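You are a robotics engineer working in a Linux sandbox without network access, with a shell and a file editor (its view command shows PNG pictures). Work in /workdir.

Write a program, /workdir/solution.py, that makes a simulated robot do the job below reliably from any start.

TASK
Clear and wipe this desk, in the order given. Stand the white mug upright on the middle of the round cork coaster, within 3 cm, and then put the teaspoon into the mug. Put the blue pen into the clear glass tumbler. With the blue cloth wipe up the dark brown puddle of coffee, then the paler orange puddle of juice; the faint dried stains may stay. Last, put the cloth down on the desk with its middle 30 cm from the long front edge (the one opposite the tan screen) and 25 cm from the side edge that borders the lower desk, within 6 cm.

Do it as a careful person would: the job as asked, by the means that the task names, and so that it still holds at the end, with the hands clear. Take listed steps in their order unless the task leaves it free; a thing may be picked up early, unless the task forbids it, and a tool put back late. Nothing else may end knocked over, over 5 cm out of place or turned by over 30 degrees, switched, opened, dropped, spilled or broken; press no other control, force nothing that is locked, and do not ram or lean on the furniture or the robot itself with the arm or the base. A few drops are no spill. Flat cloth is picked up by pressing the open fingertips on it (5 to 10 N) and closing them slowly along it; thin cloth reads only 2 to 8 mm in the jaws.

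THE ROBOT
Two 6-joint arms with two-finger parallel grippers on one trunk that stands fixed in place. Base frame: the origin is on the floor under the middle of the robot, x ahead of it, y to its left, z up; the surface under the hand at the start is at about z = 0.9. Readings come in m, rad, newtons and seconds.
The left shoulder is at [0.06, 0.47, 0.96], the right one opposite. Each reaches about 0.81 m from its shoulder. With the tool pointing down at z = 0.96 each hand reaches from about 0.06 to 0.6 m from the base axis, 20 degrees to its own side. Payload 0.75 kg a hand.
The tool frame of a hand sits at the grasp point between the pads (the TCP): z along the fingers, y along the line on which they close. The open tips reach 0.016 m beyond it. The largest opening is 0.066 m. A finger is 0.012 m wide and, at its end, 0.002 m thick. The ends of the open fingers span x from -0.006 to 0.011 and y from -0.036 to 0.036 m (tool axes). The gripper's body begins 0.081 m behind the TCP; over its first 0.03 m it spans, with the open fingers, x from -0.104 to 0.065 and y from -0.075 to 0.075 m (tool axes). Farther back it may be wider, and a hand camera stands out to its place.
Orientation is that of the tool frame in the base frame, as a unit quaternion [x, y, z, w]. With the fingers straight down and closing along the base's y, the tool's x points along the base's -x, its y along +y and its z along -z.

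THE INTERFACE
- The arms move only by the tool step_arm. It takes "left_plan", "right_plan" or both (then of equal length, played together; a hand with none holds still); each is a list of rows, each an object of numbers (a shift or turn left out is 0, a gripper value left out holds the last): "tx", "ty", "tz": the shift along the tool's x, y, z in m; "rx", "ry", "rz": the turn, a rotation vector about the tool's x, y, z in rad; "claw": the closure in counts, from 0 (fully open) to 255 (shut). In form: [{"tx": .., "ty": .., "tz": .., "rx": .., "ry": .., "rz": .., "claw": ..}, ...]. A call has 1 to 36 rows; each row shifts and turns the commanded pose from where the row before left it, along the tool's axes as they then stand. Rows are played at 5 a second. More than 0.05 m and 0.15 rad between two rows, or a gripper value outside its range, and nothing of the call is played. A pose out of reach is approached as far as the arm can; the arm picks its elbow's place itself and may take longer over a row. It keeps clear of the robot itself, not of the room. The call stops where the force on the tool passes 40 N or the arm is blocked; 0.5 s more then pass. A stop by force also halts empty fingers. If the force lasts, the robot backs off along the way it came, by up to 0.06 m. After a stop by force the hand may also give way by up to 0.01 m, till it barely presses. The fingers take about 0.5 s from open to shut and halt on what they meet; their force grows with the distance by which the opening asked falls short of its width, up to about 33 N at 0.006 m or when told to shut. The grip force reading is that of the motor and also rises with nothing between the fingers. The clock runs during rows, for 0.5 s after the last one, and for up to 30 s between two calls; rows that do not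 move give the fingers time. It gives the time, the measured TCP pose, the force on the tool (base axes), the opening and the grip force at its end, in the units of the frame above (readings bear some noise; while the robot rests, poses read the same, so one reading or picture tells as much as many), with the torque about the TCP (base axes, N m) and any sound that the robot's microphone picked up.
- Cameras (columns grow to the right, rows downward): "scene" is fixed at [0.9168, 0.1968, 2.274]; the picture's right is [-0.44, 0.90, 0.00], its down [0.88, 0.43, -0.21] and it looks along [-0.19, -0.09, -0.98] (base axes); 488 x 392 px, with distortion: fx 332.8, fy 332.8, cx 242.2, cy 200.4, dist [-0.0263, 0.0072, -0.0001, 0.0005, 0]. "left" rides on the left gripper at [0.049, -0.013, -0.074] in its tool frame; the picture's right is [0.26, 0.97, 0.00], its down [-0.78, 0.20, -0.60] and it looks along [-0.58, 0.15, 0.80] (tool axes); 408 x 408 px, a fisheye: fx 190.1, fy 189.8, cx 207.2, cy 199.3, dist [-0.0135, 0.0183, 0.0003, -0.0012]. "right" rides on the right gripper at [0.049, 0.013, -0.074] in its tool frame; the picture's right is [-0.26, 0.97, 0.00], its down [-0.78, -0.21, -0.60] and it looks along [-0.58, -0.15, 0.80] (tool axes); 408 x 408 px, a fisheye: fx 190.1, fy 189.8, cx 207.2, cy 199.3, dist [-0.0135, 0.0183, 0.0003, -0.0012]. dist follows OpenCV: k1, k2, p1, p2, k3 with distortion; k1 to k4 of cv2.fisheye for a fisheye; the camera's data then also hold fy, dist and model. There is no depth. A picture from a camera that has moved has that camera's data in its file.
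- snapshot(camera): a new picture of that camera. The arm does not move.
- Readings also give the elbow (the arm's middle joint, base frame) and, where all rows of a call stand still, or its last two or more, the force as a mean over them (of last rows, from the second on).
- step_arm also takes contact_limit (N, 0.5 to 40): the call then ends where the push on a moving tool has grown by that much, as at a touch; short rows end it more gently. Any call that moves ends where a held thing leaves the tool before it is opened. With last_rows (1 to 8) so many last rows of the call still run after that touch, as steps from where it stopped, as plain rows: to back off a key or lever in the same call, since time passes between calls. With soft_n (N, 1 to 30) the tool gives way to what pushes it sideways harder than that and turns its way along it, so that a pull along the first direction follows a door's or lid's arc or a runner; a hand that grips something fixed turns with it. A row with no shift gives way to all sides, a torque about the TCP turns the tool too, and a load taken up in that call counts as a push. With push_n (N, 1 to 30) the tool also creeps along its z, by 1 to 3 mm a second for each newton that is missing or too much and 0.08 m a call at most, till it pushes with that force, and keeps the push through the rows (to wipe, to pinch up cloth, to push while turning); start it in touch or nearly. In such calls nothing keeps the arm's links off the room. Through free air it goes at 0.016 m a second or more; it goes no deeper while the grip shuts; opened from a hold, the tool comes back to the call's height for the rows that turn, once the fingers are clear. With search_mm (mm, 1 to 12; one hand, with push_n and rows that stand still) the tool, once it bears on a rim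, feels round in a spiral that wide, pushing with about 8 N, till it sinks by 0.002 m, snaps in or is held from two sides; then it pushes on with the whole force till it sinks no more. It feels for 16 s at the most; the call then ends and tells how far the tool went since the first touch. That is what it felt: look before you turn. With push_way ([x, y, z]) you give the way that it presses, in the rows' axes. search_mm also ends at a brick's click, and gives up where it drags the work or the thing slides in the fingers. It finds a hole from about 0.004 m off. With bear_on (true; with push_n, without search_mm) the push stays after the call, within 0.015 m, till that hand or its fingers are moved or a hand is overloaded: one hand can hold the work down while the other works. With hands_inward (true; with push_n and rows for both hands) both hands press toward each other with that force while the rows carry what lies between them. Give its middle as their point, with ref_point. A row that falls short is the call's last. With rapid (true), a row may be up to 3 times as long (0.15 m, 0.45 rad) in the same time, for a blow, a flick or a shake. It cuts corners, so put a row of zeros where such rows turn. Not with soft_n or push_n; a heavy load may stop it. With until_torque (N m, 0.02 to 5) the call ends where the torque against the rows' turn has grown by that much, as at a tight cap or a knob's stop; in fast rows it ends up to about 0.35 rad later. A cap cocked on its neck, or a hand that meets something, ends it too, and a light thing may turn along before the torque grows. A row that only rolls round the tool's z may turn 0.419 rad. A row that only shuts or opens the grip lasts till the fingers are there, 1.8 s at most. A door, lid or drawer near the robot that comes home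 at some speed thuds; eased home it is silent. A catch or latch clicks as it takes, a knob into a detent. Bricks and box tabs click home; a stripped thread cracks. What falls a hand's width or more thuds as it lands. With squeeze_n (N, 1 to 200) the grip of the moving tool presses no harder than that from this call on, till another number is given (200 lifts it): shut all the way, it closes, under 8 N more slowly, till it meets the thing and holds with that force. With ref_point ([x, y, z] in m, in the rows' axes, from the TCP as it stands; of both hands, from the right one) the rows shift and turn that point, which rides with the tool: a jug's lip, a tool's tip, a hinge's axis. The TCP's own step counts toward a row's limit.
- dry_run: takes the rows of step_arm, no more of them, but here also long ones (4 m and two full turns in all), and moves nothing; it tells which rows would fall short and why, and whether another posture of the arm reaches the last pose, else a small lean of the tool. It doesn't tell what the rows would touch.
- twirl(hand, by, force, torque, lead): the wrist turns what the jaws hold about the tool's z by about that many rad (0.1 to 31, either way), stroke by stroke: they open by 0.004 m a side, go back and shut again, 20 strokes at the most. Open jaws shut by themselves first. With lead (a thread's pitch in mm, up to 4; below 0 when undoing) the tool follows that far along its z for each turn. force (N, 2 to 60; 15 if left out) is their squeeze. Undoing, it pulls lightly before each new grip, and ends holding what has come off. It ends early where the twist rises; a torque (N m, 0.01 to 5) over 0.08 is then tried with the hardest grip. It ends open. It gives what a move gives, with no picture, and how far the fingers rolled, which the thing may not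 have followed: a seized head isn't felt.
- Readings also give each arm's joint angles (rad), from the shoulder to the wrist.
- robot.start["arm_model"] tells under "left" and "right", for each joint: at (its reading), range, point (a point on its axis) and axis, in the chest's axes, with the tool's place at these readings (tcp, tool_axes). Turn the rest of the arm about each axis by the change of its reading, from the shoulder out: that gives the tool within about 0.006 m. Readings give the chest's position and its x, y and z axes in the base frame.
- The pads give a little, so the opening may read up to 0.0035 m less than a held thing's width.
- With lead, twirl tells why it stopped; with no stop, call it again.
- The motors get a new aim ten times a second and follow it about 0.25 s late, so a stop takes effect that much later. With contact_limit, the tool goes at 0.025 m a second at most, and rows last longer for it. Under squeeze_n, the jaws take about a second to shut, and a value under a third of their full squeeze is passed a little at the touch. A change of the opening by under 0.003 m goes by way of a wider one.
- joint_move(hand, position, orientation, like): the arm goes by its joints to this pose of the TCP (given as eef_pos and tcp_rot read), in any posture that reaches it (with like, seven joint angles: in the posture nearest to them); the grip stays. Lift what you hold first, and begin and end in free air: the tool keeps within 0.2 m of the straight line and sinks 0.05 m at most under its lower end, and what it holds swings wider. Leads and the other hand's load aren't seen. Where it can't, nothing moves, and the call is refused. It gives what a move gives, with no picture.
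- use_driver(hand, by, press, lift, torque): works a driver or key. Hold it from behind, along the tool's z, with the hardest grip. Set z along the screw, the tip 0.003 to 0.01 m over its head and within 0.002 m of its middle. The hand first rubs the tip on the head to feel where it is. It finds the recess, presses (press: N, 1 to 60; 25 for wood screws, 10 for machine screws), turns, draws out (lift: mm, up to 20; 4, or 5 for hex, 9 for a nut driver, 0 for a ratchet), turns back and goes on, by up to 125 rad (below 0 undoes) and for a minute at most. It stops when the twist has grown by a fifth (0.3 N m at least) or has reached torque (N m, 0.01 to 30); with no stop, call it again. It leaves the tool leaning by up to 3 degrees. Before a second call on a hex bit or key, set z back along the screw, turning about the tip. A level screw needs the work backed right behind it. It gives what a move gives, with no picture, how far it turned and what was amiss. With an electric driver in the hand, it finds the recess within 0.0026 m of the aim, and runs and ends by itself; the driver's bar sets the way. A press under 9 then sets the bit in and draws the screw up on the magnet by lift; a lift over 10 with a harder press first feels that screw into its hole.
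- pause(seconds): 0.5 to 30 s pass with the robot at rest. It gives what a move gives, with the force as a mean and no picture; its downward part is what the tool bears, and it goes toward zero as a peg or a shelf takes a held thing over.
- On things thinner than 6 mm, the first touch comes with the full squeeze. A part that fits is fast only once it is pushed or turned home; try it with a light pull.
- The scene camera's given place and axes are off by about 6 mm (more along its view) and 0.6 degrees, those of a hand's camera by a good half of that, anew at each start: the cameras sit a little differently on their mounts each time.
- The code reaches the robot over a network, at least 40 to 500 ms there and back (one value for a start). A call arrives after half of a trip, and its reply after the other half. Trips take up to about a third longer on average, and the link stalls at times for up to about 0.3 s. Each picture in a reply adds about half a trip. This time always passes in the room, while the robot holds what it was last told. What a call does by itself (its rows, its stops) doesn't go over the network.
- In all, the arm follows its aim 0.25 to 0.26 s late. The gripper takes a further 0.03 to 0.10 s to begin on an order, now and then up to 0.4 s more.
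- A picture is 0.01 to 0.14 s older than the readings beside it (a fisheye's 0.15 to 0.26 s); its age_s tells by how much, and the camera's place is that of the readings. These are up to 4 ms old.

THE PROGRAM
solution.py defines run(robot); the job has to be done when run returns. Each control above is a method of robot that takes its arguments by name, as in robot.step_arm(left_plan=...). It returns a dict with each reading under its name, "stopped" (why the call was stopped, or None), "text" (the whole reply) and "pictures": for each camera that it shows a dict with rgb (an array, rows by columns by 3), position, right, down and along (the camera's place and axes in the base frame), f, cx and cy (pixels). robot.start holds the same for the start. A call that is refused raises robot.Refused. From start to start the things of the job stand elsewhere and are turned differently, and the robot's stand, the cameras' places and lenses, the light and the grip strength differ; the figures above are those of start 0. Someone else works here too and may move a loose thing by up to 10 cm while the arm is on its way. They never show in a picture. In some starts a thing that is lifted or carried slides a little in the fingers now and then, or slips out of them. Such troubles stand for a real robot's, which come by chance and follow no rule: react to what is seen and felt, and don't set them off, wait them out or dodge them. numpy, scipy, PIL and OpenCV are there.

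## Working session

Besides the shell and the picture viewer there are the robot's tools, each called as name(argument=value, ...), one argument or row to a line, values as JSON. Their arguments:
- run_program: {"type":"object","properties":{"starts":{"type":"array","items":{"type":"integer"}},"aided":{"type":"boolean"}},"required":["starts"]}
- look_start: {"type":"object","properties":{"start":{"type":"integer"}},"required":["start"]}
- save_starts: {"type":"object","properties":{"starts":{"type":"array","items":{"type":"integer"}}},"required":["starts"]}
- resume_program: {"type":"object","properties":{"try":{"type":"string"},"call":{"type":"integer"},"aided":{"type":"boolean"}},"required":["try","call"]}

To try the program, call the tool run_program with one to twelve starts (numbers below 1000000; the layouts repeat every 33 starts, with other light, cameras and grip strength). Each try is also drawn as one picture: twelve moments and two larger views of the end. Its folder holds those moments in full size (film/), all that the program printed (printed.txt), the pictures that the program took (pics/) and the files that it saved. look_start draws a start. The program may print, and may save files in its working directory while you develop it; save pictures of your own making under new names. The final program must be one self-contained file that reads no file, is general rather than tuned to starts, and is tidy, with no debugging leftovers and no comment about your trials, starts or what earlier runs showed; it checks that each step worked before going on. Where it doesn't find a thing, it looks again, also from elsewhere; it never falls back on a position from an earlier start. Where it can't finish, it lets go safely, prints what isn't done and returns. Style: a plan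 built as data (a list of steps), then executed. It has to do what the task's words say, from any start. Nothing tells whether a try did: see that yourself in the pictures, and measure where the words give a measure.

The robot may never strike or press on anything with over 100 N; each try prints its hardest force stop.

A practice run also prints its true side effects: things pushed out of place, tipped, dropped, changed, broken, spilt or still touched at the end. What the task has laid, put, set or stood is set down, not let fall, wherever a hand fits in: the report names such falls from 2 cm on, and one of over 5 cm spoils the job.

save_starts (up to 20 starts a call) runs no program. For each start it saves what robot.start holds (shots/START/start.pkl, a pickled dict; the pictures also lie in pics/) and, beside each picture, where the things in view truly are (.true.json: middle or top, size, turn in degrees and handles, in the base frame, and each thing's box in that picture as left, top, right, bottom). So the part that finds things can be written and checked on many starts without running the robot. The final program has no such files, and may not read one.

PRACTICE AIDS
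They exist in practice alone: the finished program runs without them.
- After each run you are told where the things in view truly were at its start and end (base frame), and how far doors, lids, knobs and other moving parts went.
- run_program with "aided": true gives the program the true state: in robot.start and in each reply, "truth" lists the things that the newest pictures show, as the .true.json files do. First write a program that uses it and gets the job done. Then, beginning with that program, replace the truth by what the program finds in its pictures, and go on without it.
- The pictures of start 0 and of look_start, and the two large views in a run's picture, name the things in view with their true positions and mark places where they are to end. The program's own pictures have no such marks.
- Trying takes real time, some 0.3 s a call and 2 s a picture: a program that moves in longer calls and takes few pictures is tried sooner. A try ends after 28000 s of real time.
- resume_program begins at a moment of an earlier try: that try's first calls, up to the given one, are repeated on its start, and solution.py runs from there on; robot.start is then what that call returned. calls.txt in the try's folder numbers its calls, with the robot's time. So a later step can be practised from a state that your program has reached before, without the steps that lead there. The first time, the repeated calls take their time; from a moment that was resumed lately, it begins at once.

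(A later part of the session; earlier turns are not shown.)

```bash
cd /workdir && cat src/i_grips.py
```

```text
# ---------------------------------------------------------------------------------------------
# Choosing grips
# ---------------------------------------------------------------------------------------------
RIM_GAP, STICK_GAP = 0.052, 0.04
GRIP_FROM_END = 0.024
CUP_FLOOR = 0.008
EASY, AWKWARD, HOPELESS = 2.2, 3.6, 9.5
STICK_TILTS = tuple(np.radians([-12, 0, 12, 25, 38, 48]))
FINGER_ENDS = finger_points(0.01)
FINGER_EDGES = np.vstack(np.linspace(*np.split(FINGER_TIP, 2), 61))
GLASS_LOAD = np.vstack([at_height(GLASS_RADIUS * circle(8), z) for z in (0, MUG_HEIGHT)])
MUG_LOAD = np.vstack([GLASS_LOAD, [0.078, 0, 0.04]])
STICK_LOAD = np.linspace((-STICK_LENGTH / 2, 0, 0), (STICK_LENGTH / 2, 0, 0), 6)


@dataclass
class Grip:
    """A way to take a thing: the tool's pose, the thing's pose there and in the tool, and the
    tool's poses on the way to where it lets go. A cup is carried `lift` over the desk.
    A stick's grip serves to "insert" it into its cup, to "relay" it to a spot from which that is
    easy, or only to "nudge" it."""
    side: str
    grasp: Pose
    origin: Pose
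    held: Pose
    gap: float
    cost: float
    delivery: tuple = ()
    lift: float = 0.0
    purpose: str = "insert"

    @property
    def rest(self):
        """The tool's pose at which the held thing rests where it was taken."""
        return self.origin @ self.held.inverse()


def strain(room, side, poses, gap, load=None, heavy=False):
    """How awkward these tool poses are for an arm; infinite where one cannot be taken."""
    postures = []
    for pose in poses:
        q = joints_for(side, pose)
        if q is None or not within_limits(q, 0.05) or (postures and np.abs(q - postures[-1]).max() > 1.2):
            return np.inf
        postures.append(q)
    clear = min(room.clearance(side, q, gap, load, touching=True) for q in postures)
    q = np.array(postures)
    awkward = 1.5 * ramp(q[:, 2], 0.9, 0.31) ** 2 + ramp(q[:, 4], 0.6, 0.08) ** 2 + \
        0.5 * ramp(q[:, 4], 1.95, 2.17) + 0.25 * np.abs(q[:, 3]) + 0.04 * np.abs(q[:, 5]) + \
        4 * heavy * ramp(q[:, 2], 0.95, 0.5) ** 2
    failed = sum(norm(pose.p - miss.p) < 0.02 and norm(pose.R - miss.R) < 0.12 for pose in poses for miss in room.misses)
    return np.inf if clear < 0.008 else awkward.max() + 2 * ramp(clear, 0.03, 0.008) ** 2 + 0.5 * failed


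def backed_off(pose, back=0.03, up=0.04):
    return pose.moved(up * UP - back * pose.R[:, 2])


def raised(side, pose, up):
    """The pose so much higher, and drawn in as far as it takes to spare a long arm more stretch."""
    wrist = pose.p - HAND * pose.R[:, 2] - SHOULDER[side]
    most = np.sqrt(max(norm(wrist), 0.565) ** 2 - (wrist[2] + up) ** 2)
    return pose.moved(at_height(unit(wrist[:2]) * min(most - norm(wrist[:2]), 0), up))


def cheapest(grips, deliver):
    """The grip that costs least together with its delivery, or None."""
    best = None
    for grip in sorted((grip for grip in grips if np.isfinite(grip.cost)), key=lambda grip: grip.cost):
        if best and grip.cost >= best.cost:
            break
        cost, delivery = deliver(grip)
        if grip.cost + cost < (best.cost if best else np.inf):
            best = replace(grip, cost=grip.cost + cost, delivery=delivery)
    return best


def upright(thing):
    return Pose(at_height(thing.xy, thing.base), about_z(thing.angle))


@cache
def rim_pinch(tilt, roll):
    """The tool's pose on a rim that runs along x through the origin, and the length of rim between
    the fingers. That is centred there, and no longer than fits the curve of the wall."""
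    R = tool_axes(0.0, tilt, roll)
    edges = FINGER_EDGES @ R.T
    for rim in edges[:, 2].min() + np.arange(0.031, 0.01, -0.0005):
        below = edges[edges[:, 2] < rim, 0]
        if np.ptp(below) < 0.05:
            break
    return Pose(-np.array([(below.min() + below.max()) / 2, 0.0, rim]), R), np.ptp(below)


def rim_grips(room, side, cup):
    """Pinches of the rim, with one finger inside, away from the handle. Between slanted fingers a
    cup rolls forward and its foot swings out. The lift is so small that a cup which slips lands on its foot."""
    for spot, way, tilt, roll in product(np.radians(np.arange(60, 301, 15)), (1, -1),
                                         np.radians([0, 15, 25, 33, 41, 49, 56]), (0, np.pi)):
        rim = Pose(at_height((MUG_RADIUS - MUG_WALL / 2) * heading(spot), MUG_HEIGHT), about_z(spot + way * np.pi / 2))
        pinch, length = rim_pinch(tilt, roll)
        settled = Pose(np.zeros(3), about_y(-0.14 * ramp(tilt, 0.4, 0.8)) @ about_z(-way * 0.18 * length / MUG_RADIUS))
        grasp = upright(cup) @ rim @ pinch
        cost = 0.3 * tilt + tilt ** 3 + 0.1 * roll + 0.6 * ramp(abs(wrap(spot)), 1.9, 1.0)
        cost += strain(room, side, (backed_off(grasp), grasp), RIM_GAP, heavy=True)
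        yield Grip(side, grasp, upright(cup), pinch.inverse() @ settled @ rim.inverse(), RIM_GAP, cost,
                   lift=0.018 + 0.005 * ramp(tilt, 0.5, 1.0))


def stand_on(room, grip, coaster):
    """The cost and the tool's poses for standing the gripped mug on the coaster, with its handle
    out of the cloth's way. Where the arm is too short for that, the mug comes down leaning a little."""
    best, now = (np.inf, ()), bearing(grip.origin.R[:, 0])
    inward = unit(SHOULDER[grip.side][:2] - coaster.xy)
    for lean, turn, short in product((0, 0.1, 0.2, 0.28), np.radians(np.arange(-75, 76, 15)), (0, 0.006, 0.012)):
        handle = heading(now + turn)
        mug = Thing(coaster.xy - 0.007 * handle + short * inward, now + turn, base=DESK_Z + COASTER_HEIGHT)
        cost = 10 * lean + 0.2 * abs(turn) + 4000 * short ** 2 + \
            ramp(norm(mug.xy + 0.07 * handle - room.desk.cloth_place), 0.12, 0.04)
        if cost < best[0]:
            down = upright(mug).moved(MUG_RADIUS * lean * UP, at_height(lean * leftward(inward), 0)) @ grip.held.inverse()
            poses = (raised(grip.side, down, grip.lift - COASTER_HEIGHT), down)
            cost += strain(room, grip.side, (backed_off(down), *poses), RIM_GAP, grip.held.apply(MUG_LOAD), heavy=True)
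            best = min(best, (cost, poses), key=lambda option: option[0])
    return best


def fingertips_at(spot, R):
    """The tool's pose with these axes and the ends of the fingers on the desk at that spot."""
    pose = Pose(at_height(spot, DESK_Z + 0.005) - R @ (0.004, 0, TIP - 0.005), R)
    return pose.moved((DESK_Z - pose.apply(FINGER_ENDS)[:, 2].min()) * UP)


def stick_grip(room, side, stick, reverse, from_end, tilt, roll, skew=0.0):
    """A grip of a lying stick, so far from its trailing end. Jaws set askew turn it as they shut."""
    ahead, behind = stick.angle + np.pi * reverse, STICK_LENGTH / 2 - from_end
    R = tool_axes(ahead + skew, tilt, roll)
    spot = at_height(stick.xy - behind * heading(ahead), DESK_Z + 0.005)
    grasp = fingertips_at(spot, R)
    taken = Pose(spot + at_height(behind * heading(ahead + skew), 0), about_z(ahead + skew))
    gap = STICK_GAP + (FULL_GAP - STICK_GAP) * ramp(abs(skew), 0.1, 0.7)
    cost = 0.3 * abs(tilt) + 3 * skew ** 2 + ramp(from_end, 0.02, 0.008)
    return Grip(side, grasp, taken, grasp.inverse() @ taken, gap,
                cost + strain(room, side, (backed_off(grasp), grasp), gap))


def insert_into(room, grip, cup):
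    """The cost and the tool's poses for standing the gripped stick in a cup: over it and in it."""
    options, toward = [], bearing(cup.xy - SHOULDER[grip.side][:2])
    for swing, lean, flip in product(np.radians(np.arange(-80, 81, 16)), np.radians([0, -10, 10, -19, 19]),
                                     (0, np.pi)):
        R = about_z(toward + swing) @ about_y(np.pi / 2 - lean) @ about_x(flip)
        way, middle = R[:, 0] / -R[2, 0], at_height(cup.xy, cup.base + 0.06)
        poses = tuple(Pose(middle + way * (middle[2] - z) - R[:, 0] * STICK_LENGTH / 2, R) @ grip.held.inverse()
                      for z in (cup.base + MUG_HEIGHT + 0.02, cup.base + CUP_FLOOR))
        options.append((8 * lean ** 2 + strain(room, grip.side, (*poses, backed_off(poses[1], 0.05, 0.02)),
                                               0.03), poses))
    return min(options, key=lambda option: option[0])


def plan_mug(room, mug, coaster):
    return cheapest([grip for side in SHOULDER for grip in rim_grips(room, side, mug)],
                    lambda grip: stand_on(room, grip, coaster))


def plan_shift(room, tumbler, places):
    """The best grip for standing the tumbler, unturned, at one of these (cost, place)."""
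    def deliver(grip):
        options = []
        for cost, xy in places:
            down = grip.rest.moved(at_height(xy - tumbler.xy, 0))
            poses = raised(grip.side, down, grip.lift), down
            options.append((cost + strain(room, grip.side, (backed_off(down), *poses), RIM_GAP,
                                          grip.held.apply(GLASS_LOAD), heavy=True), poses))
        return min(options, key=lambda option: option[0])

    return cheapest([replace(grip, lift=0.01) for side in SHOULDER for grip in rim_grips(room, side, tumbler)], deliver)


def places_aside(desk, things, name):
    """Free places, with their costs, where the tumbler is less in the way of a stick than now.
    The room near the mug is best left for laying the stick down."""
    shoulder = min(SHOULDER.values(), key=lambda shoulder: norm(shoulder[:2] - things[name].xy))[:2]

    def hindrance(xy):
        return 20 * max(0.16 - min(to_segment(xy, shoulder, end) for end in things[name].ends()), 0)

    now, room, places = things["tumbler"].xy, Room(desk, things, ("tumbler",)), []
    for xy in now + np.vstack([reach * circle(24) for reach in (0.1, 0.14, 0.18, 0.22)]):
        if desk.inset(xy) > 0.06 and room.gaps(at_height([xy], DESK_Z + 0.005))[0] > 0.075 and \
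                hindrance(xy) < hindrance(now) - 0.5:
            places.append((hindrance(xy) + 3 * norm(xy - now) + 2 * ramp(norm(xy - things["mug"].xy), 0.35, 0.15), xy))
    return places


def plan_stick(room, later, stick, cup, either_way, spots):
    """The best grip for getting a stick into a cup, at once or by way of one of the free spots.
    `later` is the room as it will be when the stick is put in."""
    @cache
    def insertion(side, tilt, roll):
        return insert_into(later, stick_grip(later, side, stick, 0, GRIP_FROM_END, tilt, roll), cup)

    def complete(lying, side, reverse, tilt, roll, skew=0.0):
        grip = stick_grip(later, side, lying, reverse, GRIP_FROM_END, tilt, roll, skew)
        cost, delivery = insertion(side, tilt, roll) if np.isfinite(grip.cost) else (0, ())
        return replace(grip, cost=grip.cost + cost, delivery=delivery)

    def cost_of(grip):
        return grip.cost

    ways = (0, 1) if either_way else (0,)
    direct = min((complete(stick, *choice) for choice in product(
        SHOULDER, ways, STICK_TILTS, (0, np.pi), np.radians([0, -15, 15, -30, 30]))), key=cost_of)
    if later is not room and later.gaps(at_height(np.linspace(*stick.ends(), 8), DESK_Z + 0.005)).min() < 0.015:
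        direct.cost = np.inf
    if direct.cost < EASY:
        return direct
    holds = sorted(product(SHOULDER, STICK_TILTS, (0, np.pi)), key=lambda hold: insertion(*hold)[0])
    holds = [hold for side in SHOULDER for hold in [h for h in holds if h[0] == side][:3]
             if np.isfinite(insertion(*hold)[0])]
    layings = sorted(((min((complete(lying, side, 0, tilt, roll).cost for side, tilt, roll in holds),
                           default=np.inf) + 2 * norm(lying.xy - stick.xy), i) for i, lying in enumerate(spots)))

    def lay_down(grip):
        best, reverse = (np.inf, ()), grip.origin.R[:2, 0] @ heading(stick.angle) < 0
        for onward, i in layings:
            if onward >= min(best[0], direct.cost - 0.5):
                break
            for way in ways:
                down = Pose(at_height(spots[i].xy, DESK_Z + 0.005),
                            about_z(spots[i].angle + np.pi * (way + reverse))) @ grip.held.inverse()
                poses = (backed_off(down, 0.01, 0.03), down)
                best = min(best, (onward + 0.5 * strain(room, grip.side, poses, 0.03, grip.held.apply(STICK_LOAD)),
                                  poses), key=lambda option: option[0])
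        return best

    def picks(lying, ends=(0.018, 0.04, 0.07), rolls=(0, np.pi), skews=(0, -12, 12, -24, 24)):
        return sorted((stick_grip(room, side, lying, reverse, from_end, *choice) for side, reverse, from_end, *choice
                       in product(SHOULDER, (0, 1), ends, STICK_TILTS[1:], rolls, np.radians(skews))
                       if either_way or not reverse or from_end > 0.06), key=cost_of)

    def prospect(lying):
        nearest = min(norm(end - shoulder[:2]) for end in lying.ends() for shoulder in SHOULDER.values())
        cramped = ramp(room.gaps(at_height(lying.ends(), DESK_Z + 0.05)).min(), 0.12, 0.0)
        return min(picks(lying, (GRIP_FROM_END,), (0,), (0, -15, 15))[0].cost, 4) + 10 * nearest + cramped

    relay = cheapest(picks(stick)[:12], lay_down)
    if min(direct.cost, relay.cost if relay else np.inf) > AWKWARD and (nudge := plan_nudge(room, stick, prospect)):
        return nudge
    if relay and relay.cost < direct.cost + 1:
        return replace(relay, purpose="relay")
    return direct if np.isfinite(direct.cost) else None


def pushed(stick, at, shift):
    """Where a stick comes to lie when a point so far from its middle is pushed along."""
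    spot, angle = stick.xy + at * heading(stick.angle), stick.angle
    for _ in range(8):
        angle += at * (shift / 8) @ leftward(heading(angle)) / (at ** 2 + STICK_LENGTH ** 2 / 12)
    return Thing(spot + shift - at * heading(angle), angle)


def plan_nudge(room, stick, prospect):
    """A stroke of the shut fingertips that brings a stick to lie where its prospect is better."""
    rng, strokes = np.random.default_rng(0), []
    for _ in range(12000):
        side, sign = rng.choice(list(SHOULDER)), rng.choice((-1, 1))
        at, slant, length, swing, tilt, roll = rng.uniform((-0.05, -0.7, 0.04, -0.5, 0.2, -1.2),
                                                           (0.05, 0.7, 0.09, 0.5, 0.95, 1.2))
        spot, push = stick.xy + at * heading(stick.angle), sign * leftward(heading(stick.angle))
        start = fingertips_at(spot, tool_axes(bearing(spot - SHOULDER[side][:2]) + swing, tilt, roll))
        near = start.apply(FINGER_EDGES)
        start = start.moved(at_height(-push * (((near[near[:, 2] < DESK_Z + 0.01, :2] - spot) @ push).max() + 0.011), 0))
        shift = length * heading(bearing(push) + slant)
        finish, lying = start.moved(at_height(shift + 0.006 * push, 0)), pushed(stick, at, shift)
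        cost = strain(room, side, (start, backed_off(start), finish, backed_off(finish, 0.0)), 0.0)
        inset = room.desk.inset(np.array(lying.ends())).min()
        if np.isfinite(cost) and inset > 0.018 and \
                room.gaps(at_height(np.linspace(*lying.ends(), 8), DESK_Z + 0.005)).min() > 0.012:
            cost = 0.5 * cost + slant ** 2 + prospect(lying) + 1.5 * ramp(inset, 0.04, 0.018)
            strokes.append(Grip(side, start, start, Pose(np.zeros(3), np.eye(3)), 0.0, cost, (finish,), purpose="nudge"))
        if len(strokes) == 70:
            break
    return min(strokes, key=lambda stroke: stroke.cost, default=None)


def free_spots(desk, things, name, vacated):
    """Places where a stick may be laid down: well on the desk, and away from the other things and
    from the tumbler's way back to the place that it has vacated."""
    keep_off = [(thing.outline, 0.03) for thing in things.values() if len(thing.outline)]
    keep_off += [(things[cup].xy[None], 0.1) for cup in ("mug", "tumbler") if cup in things]
    keep_off += [(np.linspace(vacated.xy, things["tumbler"].xy, 3), 0.1)] if vacated else []
    keep_off += [(np.linspace(*things[other].ends(), 8), 0.05) for other in ("pen", "spoon")
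                 if other in things and other != name]
    spots = [Thing(desk.place(side, front), angle) for side, front, angle in product(
        np.arange(0.15, 0.9, 0.04), np.arange(0.04, 0.36, 0.04), np.radians(np.arange(0, 360, 20)))]
    return [spot for spot in spots if desk.inset(np.array(spot.ends())).min() > 0.025 and
            all(to_segment(points, *spot.ends()).min() > apart for points, apart in keep_off)]
```

```bash
cd /workdir && cat src/j_cell.py src/l_plan.py src/f_arm.py
```

```text
# ---------------------------------------------------------------------------------------------
# The robot with what it knows of the desk
# ---------------------------------------------------------------------------------------------
FOLDED = np.array([0.0, -0.55, 1.5, 0.0, 2.0, 0.0])
LOADS = {"mug": MUG_LOAD, "tumbler": GLASS_LOAD, "spoon": STICK_LOAD, "pen": STICK_LOAD, "cloth": CLOTH_LOAD}
CUPS, STICKS = ("mug", "tumbler"), ("spoon", "pen")
SAME_PLACE = 0.012


class Cell:
    """`things` holds what the latest pictures show on the desk, `cups` where the cups showed last;
    `load` names what `grip` holds; `vacated` is the tumbler at its own place while it stands aside."""

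    def __init__(self, robot):
        self.robot = robot
        self.arms = {side: Arm(robot, side) for side in SHOULDER}
        self.calibration = Calibration(self.arms, View(robot.start["pictures"]["scene"]).pose)
        self.desk, self.scene, self.things, self.cups = None, None, {}, {}
        self.load, self.grip, self.vacated, self.prepared = None, None, None, False
        self.puddles, self.wiped, self.in_cups, self.doubted, self.misses = {}, set(), {}, {}, []

    @property
    def arm(self):
        """The arm that is at work."""
        return self.arms[self.grip.side]

    def bear(self, name):
        self.load, self.arm.weight = name, WEIGHTS.get(name, 0.0)

    def room(self, *without):
        return Room(self.desk, self.cups | self.things, (*without, self.load), self.misses)

    def load_points(self):
        return self.grip.held.apply(LOADS[self.load]) if self.load else None

    def scene_view(self):
        view = View(self.robot.snapshot(camera="scene")["pictures"]["scene"])
        view.pose = self.calibration.scene_pose()
        for arm in self.arms.values():
            hide_arm(view, arm.side, arm.q, arm.gap)
        return view.balance(self.desk)

    def hand_view(self, arm, margin=5):
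        view = View(self.robot.snapshot(camera=arm.side)["pictures"][arm.side])
        view.pose = arm.pose @ arm.mount
        hide_own_hand(view, arm.pose, arm.gap, margin)
        return view.balance(self.desk)

    def carried(self):
        """The thing in the hand, where it is now."""
        pose = self.arm.pose @ self.grip.held
        return Thing(pose.p[:2], bearing(pose.R[:, 0]), base=pose.p[2])

    def travel(self, arm, q, gap=None, speed=0.22):
        path = self.room().route(arm.side, arm.q, q, max(arm.gap, gap or 0), self.load_points())
        arm.follow(path[1:], speed, gap, rest=1)

    def parking(self, side):
        """The folded posture that hides the least of the work from the scene camera."""
        eye = self.calibration.scene_pose().p
        spots = self.desk.place(*np.meshgrid(np.arange(-0.05, 0.9, 0.05), np.arange(-0.03, 0.36, 0.05)))

        def hidden(q):
            elbow, wrist, tool = chain(side, q)
            parts = np.vstack([np.linspace(elbow, wrist, 4), tool.apply([(0, 0, -0.1), (0, 0, 0)])])
            shadows = eye[:2] + (parts - eye)[:, :2] * ((DESK_Z - eye[2]) / (parts[:, 2:] - eye[2]))
            apart = np.linalg.norm(spots.reshape(-1, 1, 2) - shadows, axis=-1).min(1)
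            return ramp(apart, 0.2, 0.08).sum() + 0.5 * abs(q[0] - 0.4)

        return min((np.r_[swing, FOLDED[1:]] for swing in np.arange(-1.0, 1.7, 0.2)), key=hidden)

    def park(self, *arms):
        for arm in arms or sorted(self.arms.values(), key=lambda arm: arm.pose.p[2]):
            q = self.parking(arm.side)
            if np.abs(arm.q - q).max() > 0.25:
                self.travel(arm, q)

    def map_desk(self):
        self.scene.pose = self.calibration.scene_pose()
        desk = find_desk(self.scene)
        if desk is not None and (desk.corner_seen or not (self.desk and self.desk.corner_seen)):
            self.desk = desk
        if self.desk is not None:
            self.things, self.puddles = {}, {}
            self.note(self.scene.balance(self.desk))
        return self.desk is not None

    def note(self, view):
        """Add what a picture shows of the things that are not yet found."""
        gone = {*self.things, *self.in_cups, self.load, "puddles" if len(self.puddles) == 2 else None}
        self.things |= {name: puddle for name, puddle in self.puddles.items() if name not in self.wiped}
        found = find_things(view, self.desk, [name for name in SOUGHT if name not in gone], self.things)
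        self.things = found | self.things
        self.puddles |= {name: self.things[name] for name in PUDDLES if name in self.things}
        self.cups |= {name: self.things[name] for name in CUPS if name in self.things}
        for name, cup in self.cups.items():
            cup.filled = name in self.in_cups.values()

    def survey(self):
        """Fold the arms away and look at the whole desk afresh."""
        self.park()
        self.scene, self.things = self.scene_view(), {}
        self.note(self.scene)

    def search(self, names):
        """Look for missing things again, with the arms elsewhere and through the hands' cameras."""
        self.note(self.scene_view())
        for arm in self.arms.values():
            for q in self.sighting_postures(arm, landmarks(self.desk, self.things), 4):
                if set(names) <= set(self.things):
                    break
                self.travel(arm, q, FULL_GAP)
                self.note(self.scene_view())
                self.note(self.hand_view(arm))
            self.park(arm)

    def glance(self, name):
        """A thing as it shows now, at or near its known place; None if it does not show."""
        known = self.things[name]
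        others = {key: thing for key, thing in self.things.items() if key != name and
                  {key, name} != {"mug", "coaster"}}
        if self.load == "mug":
            others["mug"] = self.carried()
        elsewhere = None
        for look in (partial(self.hand_view, self.arm), self.scene_view):
            view = look()
            if self.load in STICKS:
                view.hide(self.arm.pose.apply(with_edges(self.load_points())), 8 if view.fisheye else 1)
            seen = find_things(view, self.desk, [name], others, known).get(name)
            if seen and (same_place(name, seen, known) or in_line(name, seen, known) and seen.score < known.score - 0.05):
                return known
            elsewhere = elsewhere or seen
            if seen and in_line(name, seen, known):
                break
        return elsewhere and replace(elsewhere, base=known.base, filled=known.filled)

    def sighting_postures(self, arm, outlines, count=6):
        """Varied postures from which the hand's camera sees much of the outlines."""
        points, _, kinds, _ = outlines
        swing = MIRROR[arm.side] * bearing(points.mean(0) - SHOULDER[arm.side])
        room, options = self.room(), []
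        for q in np.random.default_rng(0).uniform((swing - 0.9, -0.6, 0.7, -0.9, 0.8, -1.7),
                                                  (swing + 0.9, 0.6, 2.2, 0.9, 2.0, 1.7), (2500, 6)):
            tool = forward(arm.side, q)
            if 1.08 < tool.p[2] < 1.24 and room.clearance(arm.side, q, FULL_GAP) > 0.07:
                rays = tool.inverse().apply(points) - arm.mount.p
                length = np.linalg.norm(rays, axis=1)
                shown = (rays @ unit((-0.1, 0, 1)) > 0.87 * length) * ramp(length, 0.75, 0.3)
                options.append((np.sqrt(np.bincount(kinds, shown, 3)) @ (1.5, 1, 0.5), q))
        good = [q for _, q in sorted(options, key=lambda option: -option[0])[:60]]
        chosen = good[:1]
        while 0 < len(chosen) < count:
            chosen.append(max(good, key=lambda q: min(norm((q - c) * (2, 2, 1, 1, 1.5, 0.5)) for c in chosen)))
        return chosen

    def calibrate(self, arm):
        outlines, shots = landmarks(self.desk, self.things), []
        postures = self.sighting_postures(arm, outlines)
        while postures:
            postures.sort(key=lambda q: np.abs(q - arm.q).sum())
            self.travel(arm, postures.pop(0), FULL_GAP)
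            shots.append((arm.reading, self.hand_view(arm, 10)))
        if shots:
            self.calibration.sight_fingers(arm.side, [view for _, view in shots], arm.gap)
            for reading, view in shots:
                self.calibration.sight(arm.side, reading, view, outlines, 8)
            self.calibration.solve()
            self.map_desk()
            self.park(arm)

    def find_the_desk(self):
        """Map the desk, swinging the folded arms about as long as it does not show."""
        for swing in (None, 0.9, -0.3, 0.3, 1.5, -0.9):
            for arm in self.arms.values() if swing else ():
                arm.follow([np.r_[arm.q[0], FOLDED[1:]], np.r_[swing, FOLDED[1:]]], rest=1)
            self.scene = self.scene_view()
            if self.map_desk():
                return
        raise Setback("the desk is not in sight")

    def prepare(self):
        """Find the desk, and calibrate the cameras and the arms against each other."""
        self.find_the_desk()
        self.park()
        self.find_the_desk()
        for arm in sorted(self.arms.values(), key=lambda arm: norm(SHOULDER[arm.side][:2] - self.desk.corner)):
            self.calibrate(arm)
        self.survey()
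        self.prepared = True


def same_place(name, seen, known):
    turned = abs(wrap(2 * (seen.angle - known.angle))) / 2 if name in (*STICKS, "cloth") else 0.0
    return norm(seen.xy - known.xy) < SAME_PLACE * (2 if name == "cloth" else 1) and turned < 0.25


def in_line(name, seen, known):
    """Whether a stick shows where it was taken to be, but for a small shift along its length."""
    along = np.clip((seen.xy - known.xy) @ heading(known.angle), -0.03, 0.03)
    return name in STICKS and same_place(name, replace(seen, xy=seen.xy - along * heading(known.angle)), known)


# ---------------------------------------------------------------------------------------------
# The plan
# ---------------------------------------------------------------------------------------------
@dataclass(frozen=True)
class Step:
    words: str
    needs: tuple
    act: object
    check: object


PLAN = [
    Step("find the desk and calibrate", (), Cell.prepare, lambda cell: cell.prepared),
    Step("stand the mug on the coaster", ("mug", "coaster"), stand_mug, mug_stands),
    Step("put the teaspoon into the mug", ("spoon", "mug", "tumbler"),
         partial(put_into, "spoon", "mug"), partial(stands_in, "spoon")),
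    Step("put the pen into the tumbler", ("pen", "tumbler"),
         partial(put_into, "pen", "tumbler"), partial(stands_in, "pen")),
    Step("wipe up the coffee", ("cloth", "coffee"), partial(wipe, "coffee"), partial(is_wiped, "coffee")),
    Step("wipe up the juice", ("cloth", "juice"), partial(wipe, "juice"), partial(is_wiped, "juice")),
    Step("lay the cloth down at its place", ("cloth",), lay_cloth, cloth_lies),
]
ATTEMPTS = 12


def come_to_rest(cell):
    """Let go of everything safely, fold the arms away and look at the desk."""
    for _ in range(4):
        try:
            recover(cell)
            return cell.desk and cell.survey()
        except (Setback, cell.robot.Refused) as trouble:
            print(f"While letting go: {trouble}")


def execute(cell, plan):
    """Always work on the first step that is not seen to be done. Gives the steps left undone."""
    done, tries = {}, Counter()
    while True:
        done |= {step: verdict for step in plan if (verdict := step.check(cell)) is not None}
        undone = [step for step in plan if not done.get(step)]
        if not undone or tries[undone[0]] == ATTEMPTS:
            return undone
        step = undone[0]
        tries[step] += 1
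        missing = [name for name in step.needs if name not in cell.things and name != cell.load]
        try:
            if cell.load and (missing or cell.load != "cloth" or "cloth" not in step.needs):
                come_to_rest(cell)
            elif missing:
                cell.search(missing)
            else:
                step.act(cell)
                cell.doubted.clear()
        except (Setback, cell.robot.Refused) as trouble:
            print(f"While trying to {step.words}: {trouble}")
            come_to_rest(cell)


def run(robot):
    cell = Cell(robot)
    undone = execute(cell, PLAN)
    if undone:
        come_to_rest(cell)
        print("Not done: " + "; ".join(step.words for step in undone))
    else:
        print("The desk is cleared and wiped.")
# ---------------------------------------------------------------------------------------------
# Moving an arm
# ---------------------------------------------------------------------------------------------
STRETCHED = 1.0


class Setback(Exception):
    """A step did not work out; the desk has to be looked at again."""


class Rubbing(Setback):
    """A stop by force on a stretched arm, where the joints' friction alone can read that high."""


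def joint_lag(q, rising, weight):
    """How far each joint's reading stays from its command after moving up or down its scale,
    by friction and under the weight (N) in the hand."""
    own = 4.4 * np.sin(q[1] + UPPER_ARM_KINK) + 4.2 * np.sin(q[1] + q[2])
    extra = weight * (UPPER_ARM * np.sin(q[1] + UPPER_ARM_KINK) + FOREARM * np.sin(q[1] + q[2]) +
                      HAND * np.sin(q[1] + q[2] + q[4]))
    when_rising = np.array([-0.002, 0.002 + 0.0055 * extra, -0.002 + 0.001 * weight, -0.004, -0.002, -0.003])
    when_falling = np.array([0.003, 0.006 + 0.0047 * own + 0.01 * extra, 0.012 + 0.001 * weight, 0.003, 0.005, 0.003])
    return np.where(rising, when_rising, when_falling)


class Arm:
    """One arm. Poses and joint angles given to it are true ones: it takes off the calibrated
    joint offsets and leads each joint by what friction will hold back."""

    def __init__(self, robot, side):
        self.robot, self.side = robot, side
        self.offsets = np.zeros(6)
        self.take(robot.start)
        self.command = forward(side, self.reading)
        self.mount = self.command.inverse() @ View(robot.start["pictures"][side]).pose
        self.rising = np.ones(6, bool)
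        self.trim = np.zeros((2, 6))
        self.lead = np.zeros(6)
        self.weight = 0.0
        self.in_step = self.rubs = False
        self.aim = self.q

    def take(self, reply):
        self.reading = np.delete(np.array(reply[f"{self.side}_joint angles"], float), 2)
        self.gap = reply[f"{self.side}_finger_gap"]
        self.force = np.array(reply.get(f"{self.side}_mean force") or reply[f"{self.side}_contact_force"])

    @property
    def q(self):
        return self.reading + self.offsets

    @property
    def pose(self):
        return forward(self.side, self.q)

    def heed(self, reply):
        self.take(reply)
        why = reply["stopped"] or ("out of reach" if "out of reach" in reply["text"] else None)
        if why:
            self.in_step = False
            kind = Rubbing if "force" in why and self.q[2] < STRETCHED else Setback
            raise kind(f"the {self.side} arm stopped: {why}")

    def send(self, rows):
        for first in range(0, len(rows), 36):
            self.heed(self.robot.step_arm(**{f"{self.side}_plan": rows[first:first + 36]}))

    def command_joints(self, order):
        self.command, self.in_step = forward(self.side, order), True
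        self.heed(self.robot.joint_move(hand=self.side, position=self.command.p.tolist(),
                                        orientation=Rotation.from_matrix(self.command.R).as_quat().tolist(),
                                        like=np.insert(order, 2, 0.0).tolist()))

    def relax(self):
        """Command the arm to where it is: it presses no more, and its command is known."""
        self.lead, self.aim = np.zeros(6), self.q
        self.command_joints(self.reading)

    def rows_to(self, target):
        """Rows that take the command to this pose."""
        step = self.command.inverse() @ target
        turn = turn_of(step.R)
        count = int(max(norm(step.p) / 0.049, norm(turn) / 0.148)) + 1
        self.command = target
        return [dict(zip(("tx", "ty", "tz", "rx", "ry", "rz"), map(float, (
            *rotation(turn * i / count).T @ step.p / count, *turn / count)))) for i in range(count)]

    def paced(self, path, speed):
        """Waypoints along a path, one for each row, with a soft start and end."""
        poses = [forward(self.side, q) for q in path]
        effort = np.cumsum([0] + [max(norm(b.p - a.p), 0.33 * norm(turn_of(a.R.T @ b.R))) + 1e-9
                                  for a, b in zip(poses, poses[1:])])
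        count = int(np.ceil(effort[-1] / (speed * 0.2)))
        pace = np.minimum(np.minimum(np.arange(count + 2), np.arange(count + 2)[::-1]) + 1, 3.0) \
            if count > 2 else np.ones(count)
        marks = np.cumsum(pace) / pace.sum() * effort[-1]
        return np.stack([np.interp(marks, effort, column) for column in path.T], 1)

    def follow(self, path, speed=0.2, gap=None, free=True, rest=0):
        """Move along joint waypoints. `free` says that the tool touches nothing at the end."""
        if not self.in_step:
            self.relax()
        turning_point = self.q if free else self.aim
        waypoints = self.paced(np.vstack([turning_point, path]), speed)
        orders, asked = [], np.zeros(6, bool)
        for q in waypoints:
            moved = np.abs(q - turning_point) > 0.003
            self.rising = np.where(moved, q > turning_point, self.rising)
            turning_point, asked = np.where(moved, q, turning_point), asked | moved
            lag = joint_lag(q, self.rising, self.weight) + np.where(self.rising, *self.trim)
            self.lead = np.where(asked, -lag, self.lead)
            orders.append(np.clip(q - self.offsets + self.lead, JOINT_MIN - 0.01, JOINT_MAX))
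        self.aim = waypoints[-1]
        self.play(waypoints, orders, gap, rest)
        if free:
            for row, direction in zip(self.trim, (self.rising, ~self.rising)):
                row += 0.7 * np.clip(self.q - self.aim, -0.015, 0.015) * (asked & direction)
            self.trim = np.clip(self.trim, -0.03, 0.03)

    def play(self, waypoints, orders, gap, rest):
        """Send joint commands as rows. Once rubbing has stopped this arm, it makes its stretched
        moves in short joint moves, and the tool has to keep up with each."""
        first = 0
        if not (self.rubs and waypoints[:, 2].min() < STRETCHED):
            rows = [row for order in orders for row in self.rows_to(forward(self.side, order))]
            if gap is not None:
                rows[0]["claw"] = claw_for(gap)
            with suppress(Rubbing):
                return self.send(rows + [{"tx": 0.0}] * rest)
            self.rubs, first = True, np.abs(waypoints - self.q).sum(1).argmin()
        if gap is not None and abs(gap - self.gap) > 0.002:
            self.grip(gap)
        for q, order in zip(waypoints[first:], orders[first:]):
            for _ in range(4):
                with suppress(Rubbing):
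                    self.command_joints(order)
                    break
            if norm(self.pose.p - forward(self.side, q).p) > 0.03:
                self.relax()
                raise Setback(f"the {self.side} arm is blocked")

    def line(self, start, end):
        """Joint waypoints of a straight move; None where it leaves the reach."""
        turn = turn_of(end.R @ start.R.T)
        count = int(max(norm(end.p - start.p) / 0.01, norm(turn) / 0.05)) + 1
        path = [joints_for(self.side, start.moved((end.p - start.p) * s, turn * s))
                for s in np.arange(1, count + 1) / count]
        return None if any(q is None or not within_limits(q) for q in path) else np.array(path)

    def glide(self, end, speed=0.1, gap=None, free=True, rest=0):
        """Move in a straight line."""
        path = self.line(self.pose if free else forward(self.side, self.aim), end)
        if path is None:
            raise Setback(f"the {self.side} arm cannot reach that far")
        self.follow(path, speed, gap, free, rest)

    def reach_first(self, *poses):
        """Move in a straight line to the first of these poses that is within reach."""
        for pose in poses:
            path = self.line(self.pose, pose)
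            if path is not None:
                return self.follow(path, 0.07)

    def withdraw(self, *shifts):
        self.reach_first(*map(self.pose.moved, shifts))

    def touch(self, pose, way=-UP, ease=True):
        """Go to a pose and on along the way, till the tool no longer follows or is pushed back.
        Tells whether it has met something; `ease` then takes the push off again."""
        friction = max(-self.force @ way, 6.5)
        for beyond in np.arange(0, 0.034, 0.003):
            before = self.pose.p
            self.glide(pose.moved(beyond * way), 0.03, free=False)
            short = (pose.p - self.pose.p) @ way + beyond
            stalled = (self.pose.p - before) @ way < 0.0012 and short > 0.004
            if stalled or (short > 0.0015 and -self.force @ way > friction + 6):
                if ease:
                    self.relax()
                return True
        return False

    def grip(self, gap, steps=1):
        """Open or shut the jaws to this gap, in so many rows; go on from where a stop leaves them."""
        for _ in range(steps + 1):
            claws = np.linspace(claw_for(self.gap), claw_for(gap), steps + 1)[1:]
            with suppress(Setback):
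                return self.send([{"claw": int(round(c))} for c in claws] + [{"tx": 0.0}] * 2)
            steps = max(steps // 2, 1)
        raise Setback(f"the {self.side} jaws do not move as told")


def claw_for(gap):
    return int(np.clip(round(255 * (1 - gap / FULL_GAP)), 0, 255))


def within_limits(q, margin=0.0):
    return bool(np.all(q >= JOINT_MIN + margin * np.array([1, 1, 0.2, 1, 1, 1])) and
                np.all(q <= JOINT_MAX - margin * np.array([1, 0.2, 1, 1, 0.5, 1])))
```

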